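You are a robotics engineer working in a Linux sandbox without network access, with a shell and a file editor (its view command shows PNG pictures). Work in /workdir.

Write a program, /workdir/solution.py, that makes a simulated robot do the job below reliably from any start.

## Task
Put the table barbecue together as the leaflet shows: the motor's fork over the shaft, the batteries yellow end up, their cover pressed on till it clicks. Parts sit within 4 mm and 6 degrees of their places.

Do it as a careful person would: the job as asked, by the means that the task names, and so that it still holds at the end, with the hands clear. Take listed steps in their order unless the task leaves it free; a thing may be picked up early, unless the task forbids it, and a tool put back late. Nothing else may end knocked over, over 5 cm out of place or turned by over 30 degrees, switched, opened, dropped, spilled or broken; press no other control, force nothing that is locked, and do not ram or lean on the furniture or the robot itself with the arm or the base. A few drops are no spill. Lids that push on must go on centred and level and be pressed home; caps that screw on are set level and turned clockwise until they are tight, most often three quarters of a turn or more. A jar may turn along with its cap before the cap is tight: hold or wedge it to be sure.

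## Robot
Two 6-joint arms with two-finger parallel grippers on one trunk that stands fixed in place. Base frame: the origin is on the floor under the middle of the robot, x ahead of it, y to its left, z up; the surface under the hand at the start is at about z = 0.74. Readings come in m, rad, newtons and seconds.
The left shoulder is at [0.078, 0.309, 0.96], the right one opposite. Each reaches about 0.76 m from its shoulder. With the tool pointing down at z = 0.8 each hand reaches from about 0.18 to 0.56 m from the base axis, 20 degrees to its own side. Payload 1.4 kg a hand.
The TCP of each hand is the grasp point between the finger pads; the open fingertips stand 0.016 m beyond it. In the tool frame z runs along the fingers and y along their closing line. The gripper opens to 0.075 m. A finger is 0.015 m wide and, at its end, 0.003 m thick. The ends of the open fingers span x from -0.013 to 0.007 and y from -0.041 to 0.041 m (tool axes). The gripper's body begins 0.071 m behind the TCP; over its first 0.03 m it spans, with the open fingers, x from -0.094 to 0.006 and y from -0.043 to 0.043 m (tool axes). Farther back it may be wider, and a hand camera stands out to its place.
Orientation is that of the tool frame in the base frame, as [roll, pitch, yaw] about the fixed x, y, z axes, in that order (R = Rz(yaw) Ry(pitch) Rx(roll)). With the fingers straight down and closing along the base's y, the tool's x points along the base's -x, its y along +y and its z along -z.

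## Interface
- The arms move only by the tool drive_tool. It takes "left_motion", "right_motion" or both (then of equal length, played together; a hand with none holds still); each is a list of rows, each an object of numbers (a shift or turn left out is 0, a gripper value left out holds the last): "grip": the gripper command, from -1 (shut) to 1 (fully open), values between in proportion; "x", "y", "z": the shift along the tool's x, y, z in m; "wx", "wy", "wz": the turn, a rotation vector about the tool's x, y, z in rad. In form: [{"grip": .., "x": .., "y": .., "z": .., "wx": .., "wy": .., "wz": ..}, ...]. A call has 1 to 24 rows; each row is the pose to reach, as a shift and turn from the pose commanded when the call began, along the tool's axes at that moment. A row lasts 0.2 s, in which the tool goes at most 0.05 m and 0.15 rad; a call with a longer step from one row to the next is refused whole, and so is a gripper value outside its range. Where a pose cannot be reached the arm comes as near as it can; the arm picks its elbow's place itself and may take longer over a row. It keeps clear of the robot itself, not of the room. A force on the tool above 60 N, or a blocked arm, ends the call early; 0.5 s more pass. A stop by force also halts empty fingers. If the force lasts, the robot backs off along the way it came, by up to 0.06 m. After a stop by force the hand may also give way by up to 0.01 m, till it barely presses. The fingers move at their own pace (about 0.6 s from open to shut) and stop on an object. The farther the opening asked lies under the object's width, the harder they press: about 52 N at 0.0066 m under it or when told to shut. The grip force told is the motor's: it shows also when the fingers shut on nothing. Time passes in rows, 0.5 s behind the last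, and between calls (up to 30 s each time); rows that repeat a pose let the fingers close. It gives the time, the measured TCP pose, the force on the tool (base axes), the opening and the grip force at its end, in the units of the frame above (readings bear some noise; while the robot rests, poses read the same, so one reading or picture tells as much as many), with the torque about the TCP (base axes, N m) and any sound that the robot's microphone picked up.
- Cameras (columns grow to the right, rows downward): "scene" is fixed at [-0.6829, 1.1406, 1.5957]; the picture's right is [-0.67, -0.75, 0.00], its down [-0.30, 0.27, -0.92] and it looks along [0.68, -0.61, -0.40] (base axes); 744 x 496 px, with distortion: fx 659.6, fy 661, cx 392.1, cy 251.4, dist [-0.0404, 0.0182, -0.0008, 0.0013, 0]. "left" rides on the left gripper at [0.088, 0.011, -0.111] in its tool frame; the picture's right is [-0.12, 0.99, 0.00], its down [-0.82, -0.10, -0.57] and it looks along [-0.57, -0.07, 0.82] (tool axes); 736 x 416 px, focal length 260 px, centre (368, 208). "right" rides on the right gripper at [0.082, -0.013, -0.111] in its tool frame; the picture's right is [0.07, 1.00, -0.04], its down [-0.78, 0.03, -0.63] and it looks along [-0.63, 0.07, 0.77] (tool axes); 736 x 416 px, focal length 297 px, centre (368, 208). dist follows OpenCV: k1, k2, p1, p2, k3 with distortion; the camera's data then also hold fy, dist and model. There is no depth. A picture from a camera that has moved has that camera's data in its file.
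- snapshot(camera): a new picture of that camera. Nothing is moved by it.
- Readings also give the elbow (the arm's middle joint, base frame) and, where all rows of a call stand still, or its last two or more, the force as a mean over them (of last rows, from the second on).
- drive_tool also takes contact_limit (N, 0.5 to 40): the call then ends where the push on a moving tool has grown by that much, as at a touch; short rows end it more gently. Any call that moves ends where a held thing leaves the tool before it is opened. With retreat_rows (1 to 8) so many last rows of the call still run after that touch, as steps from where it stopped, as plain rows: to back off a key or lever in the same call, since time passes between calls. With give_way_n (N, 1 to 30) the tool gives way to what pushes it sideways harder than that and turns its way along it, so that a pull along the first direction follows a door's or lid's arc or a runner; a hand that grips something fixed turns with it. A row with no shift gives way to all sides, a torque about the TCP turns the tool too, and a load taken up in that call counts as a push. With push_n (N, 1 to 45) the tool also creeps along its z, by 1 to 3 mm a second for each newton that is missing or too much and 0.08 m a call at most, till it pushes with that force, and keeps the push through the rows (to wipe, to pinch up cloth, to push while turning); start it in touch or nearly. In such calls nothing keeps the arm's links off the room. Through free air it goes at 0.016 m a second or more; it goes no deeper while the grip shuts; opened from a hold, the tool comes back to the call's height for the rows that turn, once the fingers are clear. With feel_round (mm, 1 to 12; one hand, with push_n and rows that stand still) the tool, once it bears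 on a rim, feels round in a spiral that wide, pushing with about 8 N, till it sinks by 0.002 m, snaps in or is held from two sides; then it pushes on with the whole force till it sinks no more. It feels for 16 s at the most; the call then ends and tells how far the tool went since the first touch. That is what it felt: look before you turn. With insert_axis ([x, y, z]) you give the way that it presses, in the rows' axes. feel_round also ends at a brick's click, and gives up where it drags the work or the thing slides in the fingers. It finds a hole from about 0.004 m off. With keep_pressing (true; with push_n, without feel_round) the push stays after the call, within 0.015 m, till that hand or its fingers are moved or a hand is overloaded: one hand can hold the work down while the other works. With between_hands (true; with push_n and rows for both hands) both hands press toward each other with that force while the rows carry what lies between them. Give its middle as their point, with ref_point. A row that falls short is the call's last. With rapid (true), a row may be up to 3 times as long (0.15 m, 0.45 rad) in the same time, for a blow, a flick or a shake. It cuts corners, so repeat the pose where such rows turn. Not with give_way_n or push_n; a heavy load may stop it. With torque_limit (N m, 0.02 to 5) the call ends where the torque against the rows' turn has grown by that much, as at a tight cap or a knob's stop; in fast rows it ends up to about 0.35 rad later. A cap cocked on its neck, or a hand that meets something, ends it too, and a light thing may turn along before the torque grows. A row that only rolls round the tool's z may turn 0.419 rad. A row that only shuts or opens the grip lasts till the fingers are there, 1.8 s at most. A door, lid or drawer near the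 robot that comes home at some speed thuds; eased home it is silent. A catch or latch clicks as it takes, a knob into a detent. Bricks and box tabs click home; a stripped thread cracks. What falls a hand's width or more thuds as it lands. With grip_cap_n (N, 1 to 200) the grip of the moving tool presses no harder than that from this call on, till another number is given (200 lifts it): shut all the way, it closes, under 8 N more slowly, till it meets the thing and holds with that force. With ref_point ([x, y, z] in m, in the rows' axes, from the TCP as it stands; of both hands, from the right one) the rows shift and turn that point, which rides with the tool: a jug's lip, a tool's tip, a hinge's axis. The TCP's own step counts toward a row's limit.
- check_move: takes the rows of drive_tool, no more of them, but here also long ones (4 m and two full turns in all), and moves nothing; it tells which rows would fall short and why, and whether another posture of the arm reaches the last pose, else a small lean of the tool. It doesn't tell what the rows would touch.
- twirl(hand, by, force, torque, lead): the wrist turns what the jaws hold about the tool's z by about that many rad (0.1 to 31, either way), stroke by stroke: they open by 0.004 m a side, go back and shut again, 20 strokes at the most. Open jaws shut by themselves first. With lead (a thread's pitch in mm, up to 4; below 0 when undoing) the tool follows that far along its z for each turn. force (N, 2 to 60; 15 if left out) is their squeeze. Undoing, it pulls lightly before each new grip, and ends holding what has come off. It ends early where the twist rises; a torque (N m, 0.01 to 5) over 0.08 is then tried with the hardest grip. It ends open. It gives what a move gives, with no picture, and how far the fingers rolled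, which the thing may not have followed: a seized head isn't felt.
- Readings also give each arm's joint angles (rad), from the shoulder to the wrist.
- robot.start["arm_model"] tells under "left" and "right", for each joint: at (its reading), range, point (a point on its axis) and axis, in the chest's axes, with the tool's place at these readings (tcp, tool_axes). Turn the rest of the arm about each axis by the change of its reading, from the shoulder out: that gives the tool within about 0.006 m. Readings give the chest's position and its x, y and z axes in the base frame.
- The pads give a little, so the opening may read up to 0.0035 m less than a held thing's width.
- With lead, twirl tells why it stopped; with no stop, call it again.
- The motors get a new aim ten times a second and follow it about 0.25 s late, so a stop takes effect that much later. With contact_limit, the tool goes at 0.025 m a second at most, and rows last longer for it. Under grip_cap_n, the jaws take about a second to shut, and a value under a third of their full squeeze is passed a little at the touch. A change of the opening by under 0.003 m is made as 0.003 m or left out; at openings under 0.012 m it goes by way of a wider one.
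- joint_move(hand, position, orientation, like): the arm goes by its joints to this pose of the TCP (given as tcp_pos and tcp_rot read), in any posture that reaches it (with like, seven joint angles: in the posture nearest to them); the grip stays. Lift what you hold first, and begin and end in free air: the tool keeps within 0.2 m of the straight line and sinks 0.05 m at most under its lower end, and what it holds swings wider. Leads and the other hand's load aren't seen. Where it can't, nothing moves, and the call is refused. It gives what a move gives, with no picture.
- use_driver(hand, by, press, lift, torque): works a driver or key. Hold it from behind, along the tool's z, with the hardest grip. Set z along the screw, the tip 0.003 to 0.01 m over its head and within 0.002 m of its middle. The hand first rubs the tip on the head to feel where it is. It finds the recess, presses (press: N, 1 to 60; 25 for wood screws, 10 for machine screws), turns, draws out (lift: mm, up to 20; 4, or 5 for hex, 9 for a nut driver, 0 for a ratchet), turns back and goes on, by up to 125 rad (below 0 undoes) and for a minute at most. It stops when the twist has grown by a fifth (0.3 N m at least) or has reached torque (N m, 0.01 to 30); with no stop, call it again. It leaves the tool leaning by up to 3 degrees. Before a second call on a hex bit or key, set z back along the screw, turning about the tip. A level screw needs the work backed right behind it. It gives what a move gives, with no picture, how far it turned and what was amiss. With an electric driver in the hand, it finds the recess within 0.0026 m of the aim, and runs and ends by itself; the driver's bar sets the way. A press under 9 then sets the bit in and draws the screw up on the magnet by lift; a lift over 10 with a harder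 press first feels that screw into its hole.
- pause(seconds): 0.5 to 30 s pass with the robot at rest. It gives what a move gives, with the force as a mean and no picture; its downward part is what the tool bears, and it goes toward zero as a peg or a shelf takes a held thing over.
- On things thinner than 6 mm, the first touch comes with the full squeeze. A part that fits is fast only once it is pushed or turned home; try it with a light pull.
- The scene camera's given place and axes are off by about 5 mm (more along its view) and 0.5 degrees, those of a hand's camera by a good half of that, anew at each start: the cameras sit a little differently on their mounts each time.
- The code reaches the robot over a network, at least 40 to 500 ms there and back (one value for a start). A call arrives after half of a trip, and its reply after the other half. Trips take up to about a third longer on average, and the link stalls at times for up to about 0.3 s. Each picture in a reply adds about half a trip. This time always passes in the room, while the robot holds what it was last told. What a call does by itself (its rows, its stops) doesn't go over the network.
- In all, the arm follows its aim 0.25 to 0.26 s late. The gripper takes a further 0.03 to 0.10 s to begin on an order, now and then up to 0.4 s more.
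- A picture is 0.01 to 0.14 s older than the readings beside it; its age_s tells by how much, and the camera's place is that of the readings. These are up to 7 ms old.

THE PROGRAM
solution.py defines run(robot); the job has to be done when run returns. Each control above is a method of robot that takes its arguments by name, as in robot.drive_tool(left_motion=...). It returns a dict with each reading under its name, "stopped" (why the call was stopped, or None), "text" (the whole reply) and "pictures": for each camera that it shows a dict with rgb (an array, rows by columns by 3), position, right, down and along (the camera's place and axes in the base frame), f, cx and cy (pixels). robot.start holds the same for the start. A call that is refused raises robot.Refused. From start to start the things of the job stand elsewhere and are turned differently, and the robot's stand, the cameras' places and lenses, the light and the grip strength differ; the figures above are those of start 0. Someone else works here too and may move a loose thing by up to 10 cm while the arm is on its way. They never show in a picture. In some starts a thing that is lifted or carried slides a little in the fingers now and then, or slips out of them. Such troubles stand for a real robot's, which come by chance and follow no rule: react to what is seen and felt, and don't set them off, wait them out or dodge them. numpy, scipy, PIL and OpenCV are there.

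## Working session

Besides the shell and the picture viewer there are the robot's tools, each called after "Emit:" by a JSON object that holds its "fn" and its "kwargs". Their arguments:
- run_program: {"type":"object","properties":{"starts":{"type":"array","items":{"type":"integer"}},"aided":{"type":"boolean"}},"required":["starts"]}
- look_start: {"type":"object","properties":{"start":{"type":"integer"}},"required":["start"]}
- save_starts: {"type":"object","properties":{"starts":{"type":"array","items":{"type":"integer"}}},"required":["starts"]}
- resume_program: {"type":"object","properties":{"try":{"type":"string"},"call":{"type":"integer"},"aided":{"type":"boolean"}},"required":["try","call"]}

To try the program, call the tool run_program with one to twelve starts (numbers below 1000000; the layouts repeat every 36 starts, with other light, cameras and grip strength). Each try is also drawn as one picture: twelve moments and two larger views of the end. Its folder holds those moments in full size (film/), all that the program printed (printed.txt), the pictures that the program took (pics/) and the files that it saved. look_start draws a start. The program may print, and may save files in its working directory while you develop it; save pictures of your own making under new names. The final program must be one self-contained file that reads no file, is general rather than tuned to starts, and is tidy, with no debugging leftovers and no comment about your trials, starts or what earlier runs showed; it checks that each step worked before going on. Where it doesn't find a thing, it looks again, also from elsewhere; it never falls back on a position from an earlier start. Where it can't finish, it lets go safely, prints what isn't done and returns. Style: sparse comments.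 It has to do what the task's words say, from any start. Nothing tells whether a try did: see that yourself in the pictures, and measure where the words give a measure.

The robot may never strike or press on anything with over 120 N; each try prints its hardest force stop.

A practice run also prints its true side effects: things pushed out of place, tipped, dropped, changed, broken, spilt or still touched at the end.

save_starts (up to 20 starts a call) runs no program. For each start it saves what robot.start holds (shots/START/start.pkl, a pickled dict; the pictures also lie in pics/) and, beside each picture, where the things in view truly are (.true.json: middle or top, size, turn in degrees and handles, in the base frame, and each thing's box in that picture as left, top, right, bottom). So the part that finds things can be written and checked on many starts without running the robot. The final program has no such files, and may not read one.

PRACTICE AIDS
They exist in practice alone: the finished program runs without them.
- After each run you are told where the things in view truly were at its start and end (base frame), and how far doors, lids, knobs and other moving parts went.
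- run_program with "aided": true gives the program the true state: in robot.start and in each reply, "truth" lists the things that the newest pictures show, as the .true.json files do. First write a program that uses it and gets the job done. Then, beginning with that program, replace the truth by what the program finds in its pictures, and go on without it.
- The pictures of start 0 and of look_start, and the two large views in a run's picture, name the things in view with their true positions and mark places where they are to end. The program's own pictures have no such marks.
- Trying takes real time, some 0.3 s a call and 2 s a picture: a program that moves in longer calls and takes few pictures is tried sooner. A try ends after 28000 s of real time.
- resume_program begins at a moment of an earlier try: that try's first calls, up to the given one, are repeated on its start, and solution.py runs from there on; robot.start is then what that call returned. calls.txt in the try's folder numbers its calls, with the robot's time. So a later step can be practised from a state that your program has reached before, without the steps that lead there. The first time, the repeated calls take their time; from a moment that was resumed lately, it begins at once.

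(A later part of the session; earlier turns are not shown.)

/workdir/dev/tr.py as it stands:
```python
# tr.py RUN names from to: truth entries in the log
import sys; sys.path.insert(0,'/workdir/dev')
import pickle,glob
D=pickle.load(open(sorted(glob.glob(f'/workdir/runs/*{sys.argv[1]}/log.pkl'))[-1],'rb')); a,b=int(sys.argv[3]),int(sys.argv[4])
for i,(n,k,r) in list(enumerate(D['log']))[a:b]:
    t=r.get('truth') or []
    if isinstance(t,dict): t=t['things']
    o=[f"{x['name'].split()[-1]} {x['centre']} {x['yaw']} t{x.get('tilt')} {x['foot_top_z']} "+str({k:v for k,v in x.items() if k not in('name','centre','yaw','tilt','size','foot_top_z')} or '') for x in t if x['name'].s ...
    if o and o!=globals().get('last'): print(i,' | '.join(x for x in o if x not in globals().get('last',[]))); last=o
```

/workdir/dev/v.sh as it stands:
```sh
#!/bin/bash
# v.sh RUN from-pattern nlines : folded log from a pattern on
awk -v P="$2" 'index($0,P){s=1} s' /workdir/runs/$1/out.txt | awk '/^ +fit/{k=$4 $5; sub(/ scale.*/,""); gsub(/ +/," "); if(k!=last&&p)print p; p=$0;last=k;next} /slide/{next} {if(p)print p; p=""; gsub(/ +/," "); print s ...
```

```bash
cd /workdir && cat src/g_plan.py
```

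```text
from f_find import *  # build: drop


# ---------------------------------------------------------------- planning

REGRIP_COST, DRAG_COST, PULL_COST, HOPELESS_COST = 2.5, 2.0, 4.6, 9.0


class Planner(Finder):
    """Chooses grips, places to set parts down, and where the trough has to stand."""

    def grips(self, kind):
        holds = kind.holds
        return pose(holds.axes, holds.points * self.scale - PAD * holds.axes[..., 2])

    def opening(self, kind, hold):
        width = kind.holds.widths[hold] * self.scale
        return np.clip(WIDEST, width + 0.009, width + 2 * kind.play)

    def lift(self, thing):
        """How far a part has to be raised to come free."""
        kind = thing.kind
        return 0.008 + (kind.entry if thing.rides_on(self.trough) or thing.fallen else kind.lift)

    def seat_on_trough(self, step):
        _, place, yaw = STEPS[step]
        return pose(rz(yaw * DEG), np.multiply(place, MM * self.scale))

    def riders(self):
        """The trough and all that is on it."""
        return [thing for thing in self.things if thing.rides_on(self.trough)]

    # grips

    def strain(self, arm, tools, rise, rough=False):
        """What it costs to come near the arm's limits at the poses and `rise` above them."""
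        solve = arm.joints_for if rough else arm.solve
        spare = np.minimum(solve(tools)[1], solve(shift(z=rise) @ tools)[1]) - 0.03 * rough
        return np.where(spare > 0.025, 8 * (0.25 - spare).clip(0), np.inf)

    def pick_costs(self, arm, thing, at=None, ignore=()):
        """For each hold, the cost of taking the thing by it, and the best of its like turns."""
        kind, real = thing.kind, at is None
        tools = (thing.at if real else at) @ kind.turns[:, None] @ self.grips(kind)
        distinct, first, back = np.unique(tools.reshape(-1, 16).round(5) + 0, True, True, axis=0)
        distinct = distinct.reshape(-1, 4, 4)
        lift = self.lift(thing) if real else 0.018
        costs = self.strain(arm, distinct, lift)
        for tool in thing.tried * real:
            costs += 2 * np.exp(-norm(twist_between(tool, distinct) * np.repeat([50, 4], 3), axis=1) ** 2)
        holds = first % tools.shape[1]
        widths = kind.holds.widths[holds] * self.scale
        for width in np.unique(widths[np.isfinite(costs)]):
            some = np.isfinite(costs) & (widths == width)
            there = distinct[some]
            angles = arm.solve(np.array([there, there @ shift(z=-0.04), shift(z=lift) @ there]))[0]
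            gaps = self.clearance(arm, angles, self.opening(kind, holds[some][0]),
                                  ignore=ignore if real else [thing]).min(0)
            if real:
                shut = self.clearance(arm, angles[0], width + 0.004, ignore=[thing, *ignore])
                gaps = np.minimum(gaps, shut + 0.001)
            tight = 500 * max(0, width + 0.009 - WIDEST)
            costs[some] += tight + np.where(gaps > 0.002, 100 * (0.004 - gaps).clip(0), np.inf)
        costs = costs[back].reshape(tools.shape[:2]) + kind.turn_costs[:, None]
        return costs.min(0), costs.argmin(0)

    def taking(self, thing):
        return min((self.pick_costs(arm, thing)[0] + thing.kind.holds.costs).min() for arm in self.arms)

    def room_costs(self, arm, step):
        """For each hold, the cost of its own, and none but if the hand has room at the seat."""
        kind, size = STEPS[step][0], pose(np.eye(3) * self.scale)
        bodies = [self.trough.body] + [(STEPS[k][0].shape, self.trough.at @ self.seat_on_trough(k) @ size)
                                       for k in range(step)]
        tools = self.trough.at @ self.seat_on_trough(step) @ self.grips(kind)
        costs = kind.holds.costs.copy()
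        for width in np.unique(kind.holds.widths):
            some, balls = kind.holds.widths == width, arm.hand_balls(width * self.scale + 0.004)
            radii = balls[:, 3] + 0.005 * (balls[:, 3] > 0.008)
            gaps = self.gap(apply(tools[some], balls[:, :3]), radii, bodies)
            costs[some] += np.where(gaps > -0.003, 500 * (0.001 - gaps).clip(0), np.inf)
        return costs

    def seat_costs(self, arm, step):
        kind = STEPS[step][0]
        tools = self.trough.at @ self.seat_on_trough(step) @ self.grips(kind)
        costs = self.room_costs(arm, step) + self.strain(arm, tools, kind.entry + 0.02)
        some = np.isfinite(costs)
        if some.any():
            gaps = self.clearance(arm, arm.solve(tools[some])[0], 0.03,
                                  ignore=self.riders() + [self.parts[step]])
            costs[some] += np.where(gaps > 0.008, 0, np.inf)
        return costs

    def plan_direct(self, step):
        """The cheapest arm, hold and like turn that bring a step's part to its seat in one go."""
        plans = []
        for arm in self.arms:
            costs, turns = self.pick_costs(arm, self.parts[step])
            costs += self.seat_costs(arm, step)
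            plans.append((costs.min(), arm, costs.argmin(), turns[costs.argmin()]))
        return min(plans, key=lambda plan: plan[0])

    # the table from above

    def free_map(self, bodies, above=0.0):
        """Each cell's distance from the bodies' parts that stand higher than `above`."""
        free = np.ones(MAP_SIZE, np.uint8)
        for shape, placement in bodies:
            for hull in shape.hulls:
                corners = apply(placement, hull)
                if corners[:, 2].max() > self.level + above:
                    patch(free, corners, 0)
        return cv2.distanceTransform(free, cv2.DIST_L2, 5).clip(0, 100) * CELL

    def mark_table(self):
        """The table is trusted only as far as things stand on it."""
        area = np.zeros(MAP_SIZE, np.uint8)
        patch(area, np.concatenate([apply(thing.body[1], thing.kind.shape.corners)
                                    for thing in self.things if thing.parent is self.table]), 1)
        self.inland = cv2.distanceTransform(area, cv2.DIST_L2, 5) * CELL

    def free_spots(self, thing, lie, keep_off=()):
        """Poses on the table where the thing has room, and a cost for tight ones."""
        period = thing.kind.period if abs(lie[2, 2]) > 0.9 else 2 * np.pi
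        x, y, yaw = combinations(np.arange(0.2, 0.72, 0.025), np.arange(-0.75, 0.5, 0.025),
                                 np.arange(0, period - DEG, 30 * DEG))
        spots = pose(rz(yaw), np.c_[x, y, 0 * x + self.level])
        bodies = [t.body for t in self.things if t is not thing] + list(keep_off)
        outline = footprint(apply(lie, thing.kind.shape.probes) * self.scale)
        room = least_on(self.free_map(bodies), spots, outline)
        good = (room > 0.018) & (least_on(self.inland, spots, outline) > 0.003)
        return spots[good] @ self.lying(lie), 40 * (0.045 - room[good]).clip(0)

    def stopovers(self, thing, picks, seats, keep_off):
        """Batches of spots to set a part down at, with their costs: first those from which it may
        go straight on, and for a fallen part then roomy ones, to turn it over in."""
        kind, grips = thing.kind, self.grips(thing.kind)
        spots, crowded = self.free_spots(thing, kind.lies[0], keep_off)

        def cheapest(arm, costs):
            holds = [k for k in np.lexsort((costs, ~kind.holds.usual)) if np.isfinite(costs[k])][:40]
            turns = kind.turns[kind.turn_costs == 0]
            tools = (turns[::len(turns) // 6 or 1, None] @ grips[holds]).reshape(-1, 4, 4)
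            return (self.strain(arm, spots[:, None] @ tools, 0.02, rough=True)
                    + np.resize(costs[holds], len(tools))).min(1, initial=np.inf)

        rough = (np.minimum(*map(cheapest, self.arms, picks + kind.holds.costs))
                 + np.minimum(*map(cheapest, self.arms, seats))
                 + crowded + norm(spots[:, :3, 3] - thing.at[:3, 3], axis=1))
        order = np.argsort(rough)[:min(60, np.isfinite(rough).sum())]
        for first in range(0, len(order), 10):
            yield [(spots[k], crowded[k]) for k in order[first:first + 10]]
        roomy = []
        for lie, arm in product(kind.lies * int(thing.fallen), self.arms):
            spots, crowded = self.free_spots(thing, lie, keep_off)
            order = np.argsort(crowded + 5 * np.abs(norm((spots[:, :3, 3] - arm.foot)[:, :2], axis=1) - 0.36)
                               + np.abs(spots[:, 1, 3]))
            firsts = np.unique(spots[order, :3, :3].round(3) + 0, True, axis=0)[1]
            roomy += [(spots[k], crowded[k]) for k in order[firsts]]
        if roomy:
            yield roomy

    def plan_shift(self, step, keep_off=()):
        """Where to set a step's part down on the cheapest way to its seat: arm, hold, turn, spot."""
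        thing, kind = self.parts[step], STEPS[step][0]
        picks, likes = np.swapaxes([self.pick_costs(arm, thing) for arm in self.arms], 0, 1)
        seats = np.array([kind.holds.costs if keep_off else self.seat_costs(arm, step) for arm in self.arms])
        for batch in self.stopovers(thing, picks, seats, keep_off):
            spots, crowded = zip(*batch)
            there, turns = np.moveaxis([[self.pick_costs(arm, thing, spot) for arm in self.arms]
                                        for spot in spots], 2, 0)
            to_go = seats
            for _ in range(1 + 3 * thing.fallen):
                onward = (there + to_go).min((1, 2)) + crowded + REGRIP_COST
                costs = there + kind.holds.costs + onward[:, None, None]
                to_go = np.minimum(seats, costs.min(0))
            if np.isfinite(costs + picks).any():
                best = spot, side, hold = np.unravel_index((costs + picks).argmin(), costs.shape)
                return self.arms[side], hold, int(likes[side, hold]), spots[spot] @ kind.turns[int(turns[best])]
        return None

    def plan_press(self, step):
        """An arm, and where its fingertips go on the top of a seated part, in the trough's axes."""
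        heading, pitch = combinations(np.arange(0, 360, 15) * DEG, np.arange(0, 25, 5) * DEG)
        touches = (self.seat_on_trough(step) @ shift(z=STEPS[step][0].shape.high[2] * self.scale)
                   @ pose(rz(heading) @ ry(-pitch) @ DOWN) @ shift(z=-0.015))
        tools, plans = self.trough.at @ touches, []
        for arm in self.arms:
            gaps = self.clearance(arm, arm.solve(tools)[0], 0.024, ignore=[self.parts[step]])
            costs = (self.strain(arm, tools, 0.03) + 8 * pitch + np.abs(np.sin(heading))
                     + np.where(gaps > 0.002, 0, np.inf))
            plans.append((costs.min(), arm, touches[costs.argmin()]))
        return min(plans, key=lambda plan: plan[0])

    def plan_pull(self, thing):
        """How to draw a far part nearer under a fingertip, which is best hooked over its far
        edge: the arm, its pose and the way."""
        shape, placement = thing.body
        corners = apply(placement, shape.corners)
        top = np.r_[apply(placement, shape.middle)[:2], corners[:, 2].max()]
        arm = min(self.arms, key=lambda one: norm(top - one.foot))
        if thing.parent is not self.table or norm(top - arm.foot) < 0.57:
            return None
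        radial = np.arctan2(*(top - arm.foot)[1::-1])
        line = top + np.outer(np.arange(60) * MM, rz(radial)[:, 0])
        edge = (shape.depth(apply(inv(placement), line[:50] - 0.002 * UP)) > 0).sum()
        heading, pitch, roll, out = combinations(radial + np.arange(-30, 31, 10) * DEG, np.arange(30, 81, 5) * DEG,
                                                 np.array([-90, -60, -30, 30, 60, 90]) * DEG, (4, edge + 2, edge + 8))
        axes = rz(heading) @ ry(-pitch) @ DOWN @ rz(roll)
        tips = finger_sections()[0] * MM + [0, WIDEST / 2, 0]
        tips = np.r_[tips, tips * [1, -1, 1]] @ axes.mT
        low = tips[..., 2:] < tips[..., 2:].min(1, keepdims=True) + MM
        tools = pose(axes, line[out.astype(int)] - (tips * low).sum(1) / low.sum(1))

        def costs(tools):
            gaps = self.clearance(arm, arm.solve(tools)[0], WIDEST, ignore=[thing])
            return self.strain(arm, shift(z=-0.006) @ tools, 0.02) + np.where(gaps > 0.009, 0, np.inf)

        first = (costs(tools) + 4 * tools[:, 2, 2] + 3 * np.abs(np.cos(roll))
                 + 3 * (out < edge) + (out < edge + 8))
        tools, first = tools[np.isfinite(first)], first[np.isfinite(first)]
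        room = self.free_map([t.body for t in self.things if t is not thing])
        outline, plans = footprint(corners - top), []
        for angle in radial + np.arange(-60, 61, 20) * DEG if len(tools) else ():
            ways, worst = np.outer(np.arange(11) * -0.015, rz(angle)[:, 0]), 0
            gaps = least_on(room, pose(position=top + ways), outline)
            for way, gap in zip(ways[1:], gaps[1:]):
                worst = np.maximum(worst, first + costs(shift(*way) @ tools))
                if gap < min(0.02, gaps[0] - 0.003) or np.isinf(worst).all():
                    break
                if norm(way) > 0.02:
                    taking = self.pick_costs(arm, thing, shift(*way) @ thing.at)[0] + thing.kind.holds.costs
                    cost = worst.min() + min(taking.min(), HOPELESS_COST) + 10 * norm(top + way - arm.foot)
                    plans.append((cost + 6 * norm(way), arm, tools[worst.argmin()], way))
        return min(plans, key=lambda plan: plan[0])[1:] if plans else None

    # the trough's place

    def stand_costs(self, stands, steps, rough):
        """For each pose of the trough, what the steps would cost. The first has to be possible."""
        total = np.zeros(len(stands))
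        for step, holds in steps:
            kind, alive = STEPS[step][0], np.isfinite(total)
            best = np.full(alive.sum(), np.inf if step == steps[0][0] else HOPELESS_COST)
            for arm, costs in zip(self.arms, holds):
                for hold in np.nonzero(np.isfinite(costs) & kind.holds.usual)[0]:
                    open_to = best > costs[hold]
                    if open_to.any():
                        tools = stands[alive][open_to] @ (self.seat_on_trough(step) @ self.grips(kind)[hold])
                        cost = costs[hold] + self.strain(arm, tools, kind.entry + 0.025, rough)
                        rear = apply(tools, [arm.mount[:3, 3], (-0.08, 0, -0.08)])
                        cost[rear[..., 0].min(1) < 0.19] = np.inf
                        best[open_to] = np.minimum(best[open_to], cost)
            total[alive] += best
            total[total > total.min() + 16] = np.inf
        return total

    def overhang_costs(self, stands, things):
        """What it costs that the finished barbecue would come near tall things or the robot."""
        outline = footprint(np.concatenate([apply(self.seat_on_trough(step), kind.shape.probes * self.scale)
                                            for step, (kind, _, _) in enumerate(STEPS)]), 0.02)
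        room = self.free_map([thing.body for thing in things] + [(TRUNK, np.eye(4))], 0.11)
        return 400 * (0.04 - least_on(room, stands, outline)).clip(0)

    def rehearse(self, stand, steps):
        """What the steps would cost with the trough at one pose, minding all that is in the way."""
        before, total = [(thing.parent, thing.local) for thing in self.things], 0
        self.trough.local = inv(self.table.at) @ stand
        for step in steps:
            thing = self.parts[step]
            picks = np.array([self.pick_costs(arm, thing)[0] for arm in self.arms])
            seats = np.array([self.seat_costs(arm, step) for arm in self.arms])
            regrip = REGRIP_COST if thing.parent is self.table else np.inf
            total += min((picks + seats).min(), min(picks.min() + regrip, 2 * HOPELESS_COST)
                         + min(seats.min(), 2 * HOPELESS_COST)) * (1 + (step == steps[0]))
            thing.parent, thing.local = self.trough, self.seat_on_trough(step)
        for thing, (parent, local) in zip(self.things, before):
            thing.parent, thing.local = parent, local
        return total

    def plan_drag(self, steps, reluctance):
        """The trough's way to the best place for the steps, and the small parts that bar it."""
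        here, riders = self.trough.at, self.riders()
        grid = [here[0, 3] + np.arange(-30, 8) * 0.018, here[1, 3] + np.arange(-14, 15) * 0.018,
                yaw_of(here) + np.arange(-20, 21) * 9 * DEG]
        x, y, yaw = combinations(*grid)
        number = np.arange(len(x)).reshape([len(g) for g in grid])
        stands, start = pose(rz(yaw), np.c_[x, y, 0 * x + here[2, 3]]), number[30, 14, 20]

        outline = footprint(np.concatenate([apply(inv(here) @ t.body[1], t.kind.shape.probes)
                                            for t in riders] + [TROUGH_FLOOR * self.scale]))
        tiers = np.array([0, 0.036, 0.053, 0.075])
        tier = np.searchsorted(tiers, outline[:, 2] - 0.005).clip(1) - 1
        near = np.nonzero((least_on(self.inland, stands, outline[tier == 0]) > 0.012)
                          | (norm(stands[:, :3, 3] - here[:3, 3], axis=1) < 0.04)
                          & (np.abs(yaw - yaw[start]) < 10 * DEG))[0]

        def gaps(things, tiers):
            least, bodies = np.zeros(len(stands)), [thing.body for thing in things]
            least[near] = np.min([least_on(self.free_map(bodies, above), stands[near], outline[tier == k])
                                  for k, above in enumerate(tiers)], 0)
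            return least

        rest = [t for t in self.things if t not in riders and t.rides_on(self.table)]
        small = [t for t in rest if t.kind in (MOTOR, BATTERY, COVER)]
        groups = [[t for t in rest if t not in small]] + [[t] for t in small]
        passing = np.array([gaps(group, tiers) for group in groups])
        beside = np.array([gaps([t for t in group if t in self.parts], 0 * tiers) for group in groups])
        crowded = 60 * (0.03 - beside).clip(0) + 4 * (beside < 0.005)
        crowded[0] /= 4

        moves = np.array([m for m in product((-1, 0, 1), repeat=3) if any(m)])
        inner = np.intersect1d(number[1:-1, 1:-1, 1:-1], near)
        tails = np.repeat(inner, len(moves))
        heads = tails + np.tile(moves @ number.strides // number.itemsize, len(inner))
        lengths = np.tile(norm(moves * [0.018, 0.018, 0.025], axis=1), len(inner))
        ways = []
        for stays in product((True, False), repeat=len(small)):
            stays = np.array([True, *stays])
            gap = passing[stays].min(0)
            free = gap[heads] > min(0.009, gap[start] - 0.002)
            weights = lengths * (2 + 500 * (0.025 - gap[heads]).clip(0))
            graph = csr_matrix((weights[free], (tails[free], heads[free])), (len(x), len(x)))
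            cost, before = dijkstra(graph, indices=start, return_predecessors=True)
            cost += reluctance * (cost > 0) + REGRIP_COST * (~stays).sum() + crowded[stays].sum(0)
            ways.append((cost, before, [t for t, stay in zip(small, stays[1:]) if not stay]))

        holds = []
        for step in steps:
            regrip = REGRIP_COST if self.parts[step].parent is self.table else np.inf
            holds.append((step, [self.room_costs(arm, step) + np.minimum(
                self.pick_costs(arm, self.parts[step], ignore=riders)[0], regrip) for arm in self.arms]))
        way = np.min([cost for cost, _, _ in ways], 0)
        goals = np.nonzero(np.isfinite(way))[0]
        way[goals] += self.overhang_costs(stands[goals], rest) * (steps != [0])
        for rough in (True, False):
            total = way[goals] + self.stand_costs(stands[goals], holds, rough)
            goals = goals[np.argsort(total)[:min(200, np.isfinite(total).sum())]]
        trials = [start]
        for goal in goals:
            apart = norm(twist_between(stands[goal], stands[trials]) * np.repeat([1, 0.12], 3), axis=1)
            if len(trials) < 10 and apart.min() > 0.005 * len(trials):
                trials.append(goal)
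        path = [min(trials, key=lambda goal: way[goal] + self.rehearse(stands[goal], steps))]
        _, before, barring = min(ways, key=lambda one: one[0][path[0]])
        while path[-1] != start:
            path.append(before[path[-1]])
        corners = np.c_[x, y, yaw][path[::-1]]
        corners[1:-1] = (corners[:-2] + 2 * corners[1:-1] + corners[2:]) / 4
        return pose(rz(corners[:, 2]), np.insert(corners[:, :2], 2, here[2, 3], 1)), barring

    def plan_trough_grip(self, path):
        """The arm and hold that take the trough farthest along its way."""
        grips, riders, plans = self.grips(TROUGH), self.riders(), []
        for arm in self.arms:
            costs = self.pick_costs(arm, self.trough)[0] + TROUGH.holds.costs
            for hold in np.nonzero(np.isfinite(costs))[0]:
                angles, spare = arm.solve(path @ grips[hold])
                free = (spare > 0.025) & (self.clearance(arm, angles, 0.02, ignore=riders) > 0.012)
                reach = np.cumprod(free).sum()
                while 1 < reach < len(path) and spare[reach - 1] < 0.12:
                    reach -= 1
                cost = costs[hold] + 4 * (0.25 - spare[reach - 1]).clip(0)
                plans.append((cost - 0.6 * reach - 3 * (reach == len(path)), arm, hold, reach))
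        plans = [plan for plan in plans if plan[3] > 1]
        return min(plans, key=lambda plan: plan[0])[1:] if plans else None
```

```bash
cd /workdir && W=170 dev/v.sh 036_start173 "NOTE battery:r105@40" 75; python dev/tr.py 036_start173 battery 312 340 | cut -c1-200
```

```text
NOTE battery:r105@40 280
 fit 2182 pic 282 battery 0.74/289 d [ 0. 1.7 -1.4 -0.2 -0.1 -0.2]
 twins battery [ 59.37 -59.02]
 fit 2184 pic 285 battery 0.75/320 d [-1.2 -2.5 0.2 -0.4 -0.3 0. ]
 twins battery [ 56.86 -57.2 ]
 width 0.0234 miss [ 0.57 -0. 1.44 0. -0.24 0.08]
 offset [ 0.71 -0.08 0.14 0.08 0.01 -0.04]
 fit 2185 pic 288 battery 0.87/268 d [-0. -0.2 -0.5 -0.6 -0.2 -0. ]
 fit 2221 pic 290 battery 0.85/270 d [ 0.1 -0.2 -0. -0.5 -0.2 0. ]
STATE 291
 fit 2223 pic 294 trough 0.57/3170 d [ 0.5 1. 0.8 0.2 -0.1 0.1]
 fit 2225 pic 294 motor 0.72/731 d [-0.1 0.1 0.2 -0. -0.3 -0. ]
 fit 2261 pic 294 battery 0.76/270 d [-0.1 0.2 0.1 -0. -0.1 0. ]
 over [-0. -0.] [ 0.31 0.06 39.95 0.02 -0.08 -0.23] miss [-0.23 -0.09 -0.91 -0.03 0.08 -0.22] [-1.5 -3.2 -1.3]
 fit 2263 pic 296 trough 0.57/3093 d [ 0.4 0.2 -0.1 0.1 -0. 0.1]
 fit 2265 pic 296 motor 0.66/701 d [-0.2 0.1 -0. -0. -0.2 -0.1]
 fit 2301 pic 296 battery 0.72/271 d [-0.4 0.3 0. 0.1 0.2 0. ]
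 over [-0. -0.] [ 0.36 -0.54 36.42 0.18 -0.16 -0.16] miss [-0.37 0.64 0.56 -0.2 0.13 -0.15] [-0.1 -0.7 0.5]
 over [-0. -0.] [ 0.06 0.11 32.09 0.03 0. -0.2 ] miss [-0.03 -0.1 0.26 -0.02 0. -0.19] [ 0.4 -0.3 -0.2]
 down 27 [ 0.2 0.03 0.05 0.01 0.04 -0.25] [-0.9 -0.8 1.1]
 down 23 [ 0.54 -0.32 0.65 -0.05 -0.05 -0.3 ] [ 0. -0.6 0.1]
 down 19 [-0.22 -0.36 -0.35 -0.15 0.02 -0.19] [1. 1.5 0.5]
 down 15 [-0.27 -0.01 -0.06 -0.22 0.07 -0.15] [ 0.7 -0.2 0.2]
 down 11 [ 0.17 -0.26 0.14 -0.12 -0.01 -0.15] [-0.3 1.4 0.7]
 down 7 [-0.19 -0.21 0.13 -0.11 -0.01 -0.15] [-0.1 -0.3 0.6]
 down 3 [-0.54 0.04 0.53 -0.15 0.01 -0.19] [0.1 0.1 0. ]
 down 0 [-0.31 -0.09 1.38 -0.11 -0.01 -0.26] [-0.2 -0.1 0.8]
 fit 2303 pic 307 trough 0.56/3767 d [ 0.8 0.2 -0.3 0. -0.1 0. ]
 fit 2305 pic 307 motor 0.53/725 d [-0.4 0.1 -0.2 -0.2 -0.1 -0.2]
 fit 2341 pic 307 battery 0.74/119 d [-0.2 0.1 -0. 0.2 0.3 -0. ]
 lowered [ 0.3 0.1 1.8 -0.1 -0.2 -0.1]
 fit 2343 pic 312 trough 0.55/4059 d [-0.6 1.5 0.5 0.2 0. 0.1]
 fit 2345 pic 312 motor 0.59/569 d [-0.3 0.5 -0. 0.3 -0.1 -0.3]
 fit 2351 pic 312 battery 0.78/168 d [-0.4 0.2 -0.5 -0.2 -0.4 -0. ]
 end battery [True] [ 0.5 -0.1 -0.3 0.1 0.1 0. ]
STATE 312
 cost inf 0.0
NOTE aside 313
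NOTE battery:r272@62 313
 fit 2353 pic 314 battery 0.78/279 d [ 0.2 0.6 -2.1 -0.1 0.1 -0. ]
 twins battery [ 58.76 -58.45]
 fit 2355 pic 317 battery 0.86/283 d [ 0.3 -0.4 -0.4 -0.1 0. 0. ]
 twins battery [ 42.99 -42.03]
 width 0.023 miss [-0.07 0.52 -0.3 -0.08 0.09 0.28]
 offset [-2.34 -0.65 -0.27 0.21 -0.37 0.45]
 fit 2356 pic 320 battery 0.17/236 d [ 1. 0.1 0.8 -0.1 0.2 -0. ]
 fit 2411 pic 322 battery 0.67/261 d [ 3.2 -0.3 5. 0.3 7.2 -0. ]
STATE 322
 fit 2466 pic 325 battery 0.67/262 d [ 1.2 -0.1 0.4 -0.1 0.3 -0. ]
 down 10 [ 0.08 1.53 1.94 -1.17 0.31 0.63] [-6.6 -3.3 20.3]
 down 6 [-0.32 3.57 3.51 -1.97 0.37 1.5 ] [-15.4 -5. 41.5]
 down 2 [-1.11 3.51 4.08 -2.63 0.68 1.78] [-16.6 -3. 47. ]
 !! 329 drive_tool {'stopped in row 2 (right hand)': 'the force on the tool passed its limit at 66 N (the readings are from after the stop); the commanded pose is now the
NOTE [the right arm was stopped #330] 330
STATE 329
NOTE back 330
 fit 2521 pic 332 battery 0.67/259 d [ 0.4 -0.1 0.1 -0.1 -0.1 -0. ]
 down 10 [-0.87 0.53 1.51 -0. 0.41 0.17] [ 2.3 -0.8 8.4]
 down 6 [-1.08 0.61 4.11 0.05 0.52 0.27] [-4.9 -0.1 10.3]
 fit 2523 pic 339 battery 0.87/232 d [ 5.1 -0.2 0. -0.1 0. -0. ]
STATE 339
 cost inf 0.0
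NOTE aside 340
NOTE battery:r295@64 340
 fit 2525 pic 341 battery 0.87/278 d [ 0.6 -2.9 -1.2 0. 0.1 -0. ]
 twins battery [ 56.1 -56.19]
 fit 2527 pic 344 battery 0.85/279 d [ 0.3 2.5 -0.2 -0. 0. -0. ]
 twins battery [ 45.29 -45.21]
 width 0.0227 miss [-0.95 0.34 -0.11 -0.23 -0.06 0.3 ]
 offset [ 0.04 -0.31 -0.54 -0.13 0.2 0.14]
 fit 2528 pic 347 battery 0.40/235 d [-0.5 0.4 2.9 -0.2 0.1 0. ]
 fit 2583 pic 349 battery 0.72/270 d [ 5.1 0.5 4.3 -0.8 6. 0. ]
STATE 349
 fit 2619 pic 351 battery 0.75/269 d [ 1. 0.4 0.3 -0.2 0. 0. ]
 down 10 [ 0.65 0.1 1.67 -0.55 0.86 -0.12] [0.4 0.2 2.6]
312 battery [0.322, -0.076, 0.877] -10.0 t0 [0.853, 0.9]  | battery [0.802, -0.333, 0.772] -58.0 t0 [0.749, 0.796] 
319 battery [0.801, -0.335, 0.773] -58.0 t1 [0.749, 0.796] 
321 battery [0.8, -0.335, 0.789] -58.0 t1 [0.765, 0.812] 
322 battery [0.801, -0.335, 0.79] -58.0 t1 [0.767, 0.814] 
323 battery [0.518, -0.128, 0.898] -55.0 t8 [0.873, 0.924] 
324 battery [0.508, -0.129, 0.791] -54.0 t7 [0.766, 0.817] 
326 battery [0.51, -0.126, 0.787] -53.0 t8 [0.762, 0.813] 
327 battery [0.51, -0.122, 0.788] -52.0 t8 [0.762, 0.814] 
328 battery [0.51, -0.121, 0.788] -52.0 t8 [0.762, 0.814] 
329 battery [0.51, -0.118, 0.788] -51.0 t8 [0.762, 0.814] 
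330 battery [0.796, -0.345, 0.784] -59.0 t6 [0.759, 0.81] 
331 battery [0.802, -0.336, 0.791] -58.0 t7 [0.765, 0.816] 
333 battery [0.801, -0.334, 0.787] -58.0 t7 [0.761, 0.812] 
335 battery [0.804, -0.334, 0.773] -57.0 t1 [0.749, 0.796] 
336 battery [0.804, -0.334, 0.772] -57.0 t0 [0.749, 0.796] 
```

```bash
cd /workdir && cat src/e_room.py
```

```text
from d_arm import *  # build: drop


# ---------------------------------------------------------------- seeing and moving in the room

TRUNK = Shape([box(-150, 148, -430, 430, 830, 897), box(-90, 50, -60, 60, 0, 1700)]
              + [rod((60, s * 300, 897), (60, s * 300, 1000), 52) for s in SIDES], step=100)
STANDING = sigmas(1, 1, 0.3, 0.15, 0.15, 1)
PUSHED = sigmas(7, 7, 0, 0, 0, 4)
RATTLED = sigmas(1, 1, 0.3, 0.7, 0.2, 0.4)
JOLTED = sigmas(2, 2, 3, 2, 2, 2)
LONGEST_SLIDE = 0.026
SLANTS = [(0, 0, 1), (0.4, 0, 1), (-0.9, 0, 1), (0, 0.9, 1), (0, -0.9, 1), (0.9, 0, 1)]


class Room:
    """The things on the table as the cameras see them, and the arms among them."""

    def __init__(self, robot):
        self.robot, self.belief, self.things = robot, Belief(), []
        self.table = Frame(self.belief, None, shift(z=0.74), sigmas(0, 0, 8, 0, 0, 0))
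        self.arms = [Arm(robot, self.belief, side) for side in HANDS]
        self.scene, self.unknown = None, 0.0

    @property
    def scale(self):
        return self.belief.scale

    @property
    def level(self):
        return self.table.at[2, 3]

    def other(self, arm):
        return self.arms[arm is self.arms[0]]

    def all(self, kind):
        return [thing for thing in self.things if thing.kind is kind]

    def add(self, kind, at, deviations):
        """Takes note of a thing on the table, and of what it holds if it is a rack."""
        thing = Thing(kind, self.table, inv(self.table.at) @ at, deviations)
        self.things += [thing] + [Thing(part, thing, shift(*np.multiply(place, MM * self.scale)), loose)
                                  for part, place, loose in STOCK.get(kind, ())]
        return thing

    # seeing

    def look(self, arm=None):
        """A new picture from a hand, or from the scene camera, without the robot in it."""
        name = arm.side if arm else "scene"
        picture = self.robot.snapshot(camera=name)["pictures"][name]
        if arm:
            arm.stand_at(camera_pose(picture) @ inv(arm.mount))
        elif self.scene is None:
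            self.scene = Frame(self.belief, None, camera_pose(picture), sigmas(8, 8, 8, .5, .5, .5))
        frame = arm.camera if arm else self.scene
        view = View(picture, frame.at)
        view.frame, view.reading = frame, arm and arm.reading
        if arm:
            gripper = gripper_shape(arm.width)
            if arm.finger_views < 4 and arm.width > 0.05 and not arm.held:
                self.find_fingers(arm, view, gripper)
            for hull in gripper.hulls:
                view.blank(apply(arm.at, hull), 16 if hull[:, 2].max() < -0.05 else 3)
        for hull in TRUNK.hulls:
            view.blank(hull)
        for seen in [self.other(arm)] if arm else self.arms:
            centres, radii, _ = seen.balls(seen.angles, seen.width)
            upper = np.linspace(*seen.links(seen.angles)[0][:2], 7)
            view.blank_balls(np.r_[centres, upper], np.r_[radii, [0.04] * 7] + 0.012)
        return view

    def find_fingers(self, arm, view, gripper):
        """The fingers' outline tells how the camera truly sits on the hand."""
        slope = arm.slope() - lever(arm.at[:3, 3] - view.eye) @ arm.camera.slope()
        noise = np.diag(sigmas(0.3, 0.3, 0.3, 0.3, 0.3, 0.3) ** 2)
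        fit = fit_shape(view, gripper, arm.at, slope @ self.belief.spread @ slope.T + noise, 1)
        if fit.over(0.4):
            self.accept(view, arm, fit, slope, noise)
            arm.finger_views += 1

    def restored(self, view):
        """The view, with its camera placed by all that is known now."""
        if view.reading is not None:
            view.frame.parent.stand_at(view.reading)
        view.camera = view.frame.at
        return view

    def expect(self, view, thing):
        """How the thing's pose in the picture follows from the states, and the picture's noise."""
        self.restored(view)
        sight = thing.at[:3, 3] - view.eye
        slope = thing.slope() - lever(sight) @ view.frame.slope()
        slope[:3, 0] -= sight
        blur = 0.1 * MM + 0.25 * norm(sight) / view.f
        return slope, np.diag([blur] * 3 + [blur / thing.kind.shape.extent] * 3) ** 2

    def accept(self, view, frame, fit, slope, noise):
        surprise = twist_between(frame.at, fit.at)
        noise = noise + np.diag(np.repeat(0.08 * norm(surprise.reshape(2, 3), axis=1), 3)) ** 2
        self.belief.update(slope, noise, fit.information, fit.information @ surprise + fit.pull)
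        view.camera = view.frame.at

    def whole(self, thing, riders):
        into = inv(thing.body[1])
        return thing.kind.shape.joined([(t.kind.shape, into @ t.body[1]) for t in riders])

    def fit(self, view, thing, tries=20, doubt=np.zeros(6)):
        """Fits a thing, and with the trough the parts that sit snugly on it."""
        slope, noise = self.expect(view, thing)
        extra = both(thing.parent.at[:3, :3]) * doubt
        spread = slope @ self.belief.spread @ slope.T + noise + extra @ extra.T
        snug = [t for t in self.things
                if thing.kind is TROUGH and t.kind in (REST, MOTOR, COVER) and t.rides_on(thing)]
        others = [t.body for t in self.things if t is not thing and t not in snug]
        return fit_shape(view, self.whole(thing, snug), thing.at, spread, self.scale, others, tries)

    def observe(self, view, thing, doubt=None, tries=20):
        """Corrects the belief by the thing's edges. With `doubt` it may have moved that far.
        Tells whether the thing was seen, or None if the picture cannot show it."""
        shaded = thing.kind is GRATE and isinstance(thing.parent, Thing)
        fit, plain = self.fit(view, thing, tries), thing.kind.plain - 0.11 * shaded
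        if fit.length < 50:
            return None
        for widening, least in ((1, plain), (2.5, plain + 0.12)) if doubt is not None else ():
            moved = self.fit(view, thing, 100 if fit.score > 0.55 else 500, widening * doubt)
            margin = 0.02 + (100 if thing.kind is TROUGH else 15) / fit.length
            if moved.over(max(least, fit.score + margin)) and moved.evidence > 1.1 * fit.evidence:
                thing.loosen(widening * doubt)
                fit = moved
            if fit.over(plain):
                break
        if fit.over(plain):
            self.accept(view, thing, fit, *self.expect(view, thing))
        return fit.over(plain)

    def track(self, view, thing):
        """Observes a thing that may have moved a little, and first what it rests on, which
        vouches for it if it is hidden."""
        doubt, vouched = PUSHED + JOLTED * thing.fallen, None
        if isinstance(thing.parent, Thing):
            doubt, vouched = RATTLED, self.track(view, thing.parent)
        thing.loosen(0.05 * doubt)
        seen = self.observe(view, thing, doubt)
        return vouched if seen is None else seen

    def track_load(self, view, thing, carried=True):
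        """A rod in the hand is seen along its length, which does not show how far it sticks out."""
        doubt = sigmas(2, 0.2, 2, 0.3, 0.16 / thing.kind.shape.extent, 0.3)
        if carried and self.fit(view, thing).length > 50:
            slides = np.outer(thing.parent.slide - np.arange(0, LONGEST_SLIDE, 0.0014), UP)
            if not self.mind_swivel(view, thing, slides) and thing.kind is not SHAFT:
                self.mind_slide(view, thing, slides)
        before, is_rod = thing.local, thing.kind in (SHAFT, SPIT)
        self.observe(view, thing, doubt if carried and not is_rod else None)
        thing.local = thing.local @ shift((inv(thing.local) @ before)[0, 3] * is_rod)

    def fits(self, view, thing, poses, tries, doubt):
        """Fits a thing from each of some poses."""
        before, fits = thing.local, []
        for thing.local in inv(thing.parent.at) @ poses:
            fits.append(self.fit(view, thing, tries, doubt))
        thing.local = before
        return fits

    def evidence(self, views, thing, poses, tries, doubt=np.zeros(6)):
        """How well the pictures bear out each of some poses of a thing."""
        gains = np.zeros(len(poses))
        for view in views:
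            gains += [fit.evidence for fit in self.fits(view, thing, poses, tries, doubt)]
        print('  slide', gains.round())  # dev
        return gains

    def choose(self, views, thing, poses, tries, doubt=np.zeros(6)):
        """Moves a thing to the one of the poses that the pictures bear out clearly better, if any."""
        choices = inv(thing.parent.at) @ [thing.at, *poses]
        gains = self.evidence(views, thing, [thing.at, *poses], tries, doubt)
        gains[0] += 12 + 0.05 * abs(gains[0])
        thing.local = choices[gains.argmax()]
        return gains.argmax()

    def mind_offset(self, views, thing):
        """Notes how far a long part lies from the middle of its rack."""
        offsets = np.arange(-24, 25, 4) * MM
        gains = self.evidence(views, thing, thing.at @ shift(offsets), 10) + 40 * (offsets == 0)
        thing.local = thing.local @ shift(np.average(offsets, weights=np.exp((gains - gains.max()) / 20)))

    def mind_slide(self, view, thing, slides, tries=4):
        """Notes by which of some shifts the thing has slid, if it has."""
        z = thing.at[2, 3]  # dev
        if self.choose([view], thing, pose(position=slides) @ thing.at, tries):
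            note(f'slid{(z - thing.at[2, 3]) / MM:.0f}')  # dev
            thing.loosen(sigmas(0.7, 0, 1, 0, 0.5, 0))

    def mind_swivel(self, view, thing, slides):
        """Notes if a load has clearly turned between the pads rather than slid, and tells so."""
        def best(poses):
            return max(self.fits(view, thing, poses @ thing.at, 10, doubt), key=lambda fit: fit.evidence)

        pads, doubt = thing.parent.at @ shift(z=PAD), sigmas(1, 0, 1, 0, 1.5, 0)
        turned = best(pads @ pose(ry(np.arange(-24, 25, 4) * DEG)) @ inv(pads))
        if norm(twist_between(turned.at, thing.at)[3:]) < 3 * DEG:
            return False
        slid = best(pose(position=slides))
        clear = turned.over(slid.score + 0.15) and turned.evidence > slid.evidence + (80 if turned.over(0.78) else 200)
        if clear:
            note(f'swivel{norm(twist_between(turned.at, thing.at)[3:]) / DEG:.0f}')  # dev
            thing.local = inv(thing.parent.at) @ turned.at
            thing.loosen(doubt)
        return clear

    def mind_jolt(self, views, thing):
        """Notes if a thing lies askew on its seat, or beside it."""
        poses = [self.fit(view, thing, 200, widening * JOLTED).at for view in views for widening in (1, 2.5)]
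        poses = [at for at in poses if at[2, 3] > thing.at[2, 3] - 0.002]
        if poses and self.choose(views, thing, poses, 10, JOLTED / 4):
            thing.loosen(JOLTED)

    def mind_twins(self, views, thing):
        """Turns a thing round in the belief if the pictures show it the other way round."""
        def evidence(view, local):
            thing.local = local
            if thing.kind is not BATTERY:
                return self.fit(view, thing).evidence
            ends = apply(thing.body[1], [[0, 0, 0.039], [0, 0, 0.008]])
            axis, sight = thing.at[:3, 2], unit(self.restored(view).eye - ends[0])
            facing = sight - axis * (axis @ sight)
            yellow = view.lab()[view.index(view.project(ends + 0.012 * unit(facing))[0])][:, 2]
            return (yellow[0] - yellow[1]) * view.shows(ends).all() * (norm(facing) > 0.4)

        doubted = thing.kind is BATTERY or thing.fallen
        choices = [thing.local @ twin for twin in [np.eye(4)] + thing.kind.twins
                   if doubted or twin[2, 2] > 0]
        if len(choices) > 1:
            gains = np.array([sum(evidence(view, local) for view in views) for local in choices])
            print('  twins', thing.kind.name, gains)  # dev
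            gains[0] += 12
            thing.local = choices[gains.argmax()]

    # moving

    def gap(self, centres, radii, bodies):
        """The least distance of each set of balls from the table and the bodies."""
        gaps = centres[..., 2] - self.level - self.unknown + 0.003 * (radii < 0.002)
        for shape, placement in bodies:
            gaps = np.minimum(gaps, shape.distance(apply(inv(placement), centres), radii + 0.025))
        return (gaps - radii).min(-1)

    def clearance(self, arm, angles, width, load=None, ignore=()):
        """For each posture, the least gap between the arm with its load and everything else."""
        centres, radii, tool = arm.balls(angles, width)
        own = np.arange(len(radii) - 7)
        least = (TRUNK.distance(centres, radii + 0.05) - radii)[..., own[:-3]].min(-1) - 0.022
        if load is not None:
            own = np.r_[own, len(radii) + np.arange(len(load))]
            centres = np.concatenate([centres, apply(tool, load)], -2)
            radii = np.r_[radii, np.zeros(len(load))]
        bodies = [t.body for t in self.things if t is not arm.held and t not in ignore]
        least = np.minimum(least, self.gap(centres, radii, bodies + [(TRUNK, np.eye(4))]))

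        shoulder, elbow = np.split(arm.links(angles)[0][..., :2, :], 2, -2)
        offsets, along = centres[..., own, :] - shoulder, unit(elbow - shoulder)
        nearest = (offsets * along).sum(-1, keepdims=True).clip(0, 0.264) * along
        return np.minimum(least, (norm(offsets - nearest, axis=-1) - radii[own] - 0.04).min(-1))

    def load_of(self, arm):
        return arm.held and apply(arm.held.local, arm.held.kind.shape.probes * self.scale)

    def gap_between_arms(self, arm, angles):
        def balls(one, at):
            centres, radii, tool = one.balls(at, one.width)
            big = (radii > 0.008) | (np.arange(len(radii)) % 6 == 0)
            load = np.zeros((0, 3)) if one.held is None else self.load_of(one)[::4]
            return (np.concatenate([centres[..., big, :], apply(tool, load)], -2),
                    np.r_[radii[big], np.full(len(load), 0.01)])

        other = self.other(arm)
        (a, ra), (b, rb) = balls(arm, angles), balls(other, other.angles)
        return (norm(a[..., None, :] - b, axis=-1) - ra[:, None] - rb).min((-1, -2))

    def detours(self, arm, goal):
        """Paths of joint angles to a pose: the straight one, then up, over and down, ever wider."""
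        ends = np.array([arm.command, arm.reading_for(goal)])
        slopes = np.multiply.outer(SLANTS, np.arange(0, 0.4, 0.0125)).mT
        legs = arm.joints_for(pose(position=slopes) @ ends[:, None, None])[0]
        legs[:, :, 1:] = legs[:, :, 1:].clip(*INNER_LIMITS)
        level = np.rint((ends[:, 2, 3].max() - ends[:, 2, 3]) / 0.0125).astype(int)
        shapes = [((0, 0), (0, 0), 0)] + [(slant, level + rise, 0) for slant in ((0, 0), (1, 0))
                                          for rise in range(0, 16, 3)]
        chance = np.random.default_rng(0)
        for slants, width in product([(0, 0, 1), (0, 0, 0, 1, 2, 3, 4, 5)], np.linspace(0.1, 0.6, 150)):
            bulge = width * (chance.normal(size=6) - [0, 0.5, 0.8, 0, 0, 0])
            shapes.append((chance.choice(slants, 2), chance.integers(0, level + 10), bulge))
        for slant, (up, down), bulge in shapes:
            first, last = legs[0, slant[0], :up + 1], legs[1, slant[1], :down + 1][::-1]
            count = int((np.abs(first[-1] - last[0]) + 3 * np.abs(bulge)).max() / 0.04) + 2
            share = np.linspace(0, 1, count)[1:-1, None]
            over = first[-1] + share * (last[0] - first[-1]) + np.sin(np.pi * share) * bulge
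            path = np.r_[first, over.clip(*INNER_LIMITS), last]
            outward = ((arm.links(path)[0][:, 3] - arm.foot) * rz(path[:, 0])[..., 0]).sum(1)
            if outward.min() > min(0.09, *outward[[0, -1]]) - 0.01:
                yield path

    def route(self, arm, goal):
        """The first path that keeps clear of everything and the load about level, or else the one
        that does so best."""
        plans = []
        for path in self.detours(arm, goal):
            gaps = np.minimum(self.clearance(arm, path, arm.width, self.load_of(arm)),
                              self.gap_between_arms(arm, path) - 0.02)
            gone = np.r_[0, np.cumsum(norm(np.diff(path, axis=0), axis=1))]
            wanted = np.minimum(np.minimum(gaps[0] + 0.02 * gone, 0.02),
                                gaps[-1] + 0.02 * (gone[-1] - gone)) - 0.002
            share = ((gaps + 0.003) / (wanted.clip(0) + 0.003))[gaps < wanted].min(initial=1)
            ups = arm.links(path)[2][:, 2, :3]
            tilts = np.arccos((ups @ ups[0]).clip(-1, 1)) * bool(arm.held)
            swing = max(0, tilts.max() - tilts[-1] - 0.45)
            if share > 0.45:
                plans.append((0.5 * swing + 0.01 * gone[-1] - min(share, 0.85), path))
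            if share > 0.85 and not swing:
                break
        if plans and min(p[0] for p in plans) > -0.72: self.tight(arm, *min(plans, key=lambda plan: plan[0]))  # dev
        return min(plans, key=lambda plan: plan[0])[1] if plans else None

    def travel(self, arm, goal, opening=None):
        path = self.route(arm, goal)
        if path is None:
            raise Trouble(f"the {arm.side} arm finds no free way")
        arm.follow(path, pace=0.6 if arm.held else 0.85)
        if not arm.in_step or norm(arm.miss[:3]) > (0.012 if arm.held else 0.005):
            arm.fall_in_step()
        if opening is not None and abs(opening - arm.width) > 0.004:
            arm.jaws(opening)

    def leanings(self, arm, tools):
        """The poses, leant ever more from or toward the shoulder."""
        leans = np.array([0, 0.05, -0.05, 0.1, -0.1, 0.2, -0.2, 0.35])
        axis = np.cross(tools[..., :3, 3] - arm.foot, UP)
        return nudged(tools, np.multiply.outer(leans, np.concatenate([0 * axis, unit(axis)], -1)))

    def within_reach(self, arm, tool):
        tools = self.leanings(arm, tool)
        return tools[np.argmax(arm.solve(tools)[1].clip(None, 0.01))]

    def stand_off(self, arm, tool, distance, opening):
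        """A pose about that far behind the given one, in reach and with room for the jaws."""
        if distance < 0.01:
            return shift(z=distance) @ tool
        back, up = combinations(distance * np.array([1, 0.7, 0.4]), distance * np.arange(5) / 3)
        tools = self.leanings(arm, shift(z=up) @ tool @ shift(z=-back)).reshape(-1, 4, 4)
        angles, spare = arm.solve(tools)
        cost = (norm(twist_between(tools[0], tools) * np.repeat([1, 0.15], 3), axis=1)
                + 20 * (distance / 6 - self.clearance(arm, angles, opening)).clip(0)
                + 20 * (0.03 - spare).clip(0))
        return tools[cost.argmin()]

    def hover(self, arm, tool):
        """Stands the open hand off from a pose, so that its camera sees what is there."""
        self.travel(arm, self.stand_off(arm, tool, 0.06, 0.065), 0.065)

    def park(self, arm):
        angles = np.array([np.sign(arm.foot[1]) * 0.7, 0.1, -0.1, -0.2, 0, 0])
        if np.abs(arm.angles - angles).max() > 0.25:
            self.travel(arm, arm.links(angles)[2])

    def visit(self, arm, target, heading, elevation, distance):
        """Brings a hand's camera to look at a point, as nearly as it can from the given side."""
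        radial = np.arctan2(*(target - arm.foot)[1::-1])
        yaw, pitch, far = combinations(radial + np.arange(-2.1, 2.2, 0.3), np.arange(-0.3, 1.3, 0.2),
                                       (1, 1.25, 1.5, 2, 2.6, 3.4))
        axes = rz(yaw) @ ry(-pitch) @ DOWN
        sight = arm.mount[:3, :3] @ rx(0.25)[:, 2]
        tools = pose(axes, target - axes @ arm.mount[:3, 3] - distance * far[:, None] * (axes @ sight))
        cost = norm(axes @ sight - rz(heading) @ ry(elevation)[:, 0], axis=1) + 0.6 * far
        angles, spare = arm.solve(tools)
        order = [k for k in np.argsort(cost) if spare[k] > 0.06][:60]
        free = (self.clearance(arm, angles[order], WIDEST, self.load_of(arm)) > 0.024) \
            & (self.gap_between_arms(arm, angles[order]) > 0.045)
        if not free.any():
            raise Trouble(f"the {arm.side} camera has no place to look from")
        self.travel(arm, tools[order][free][0], None if arm.held else WIDEST)
        return self.look(arm)
```

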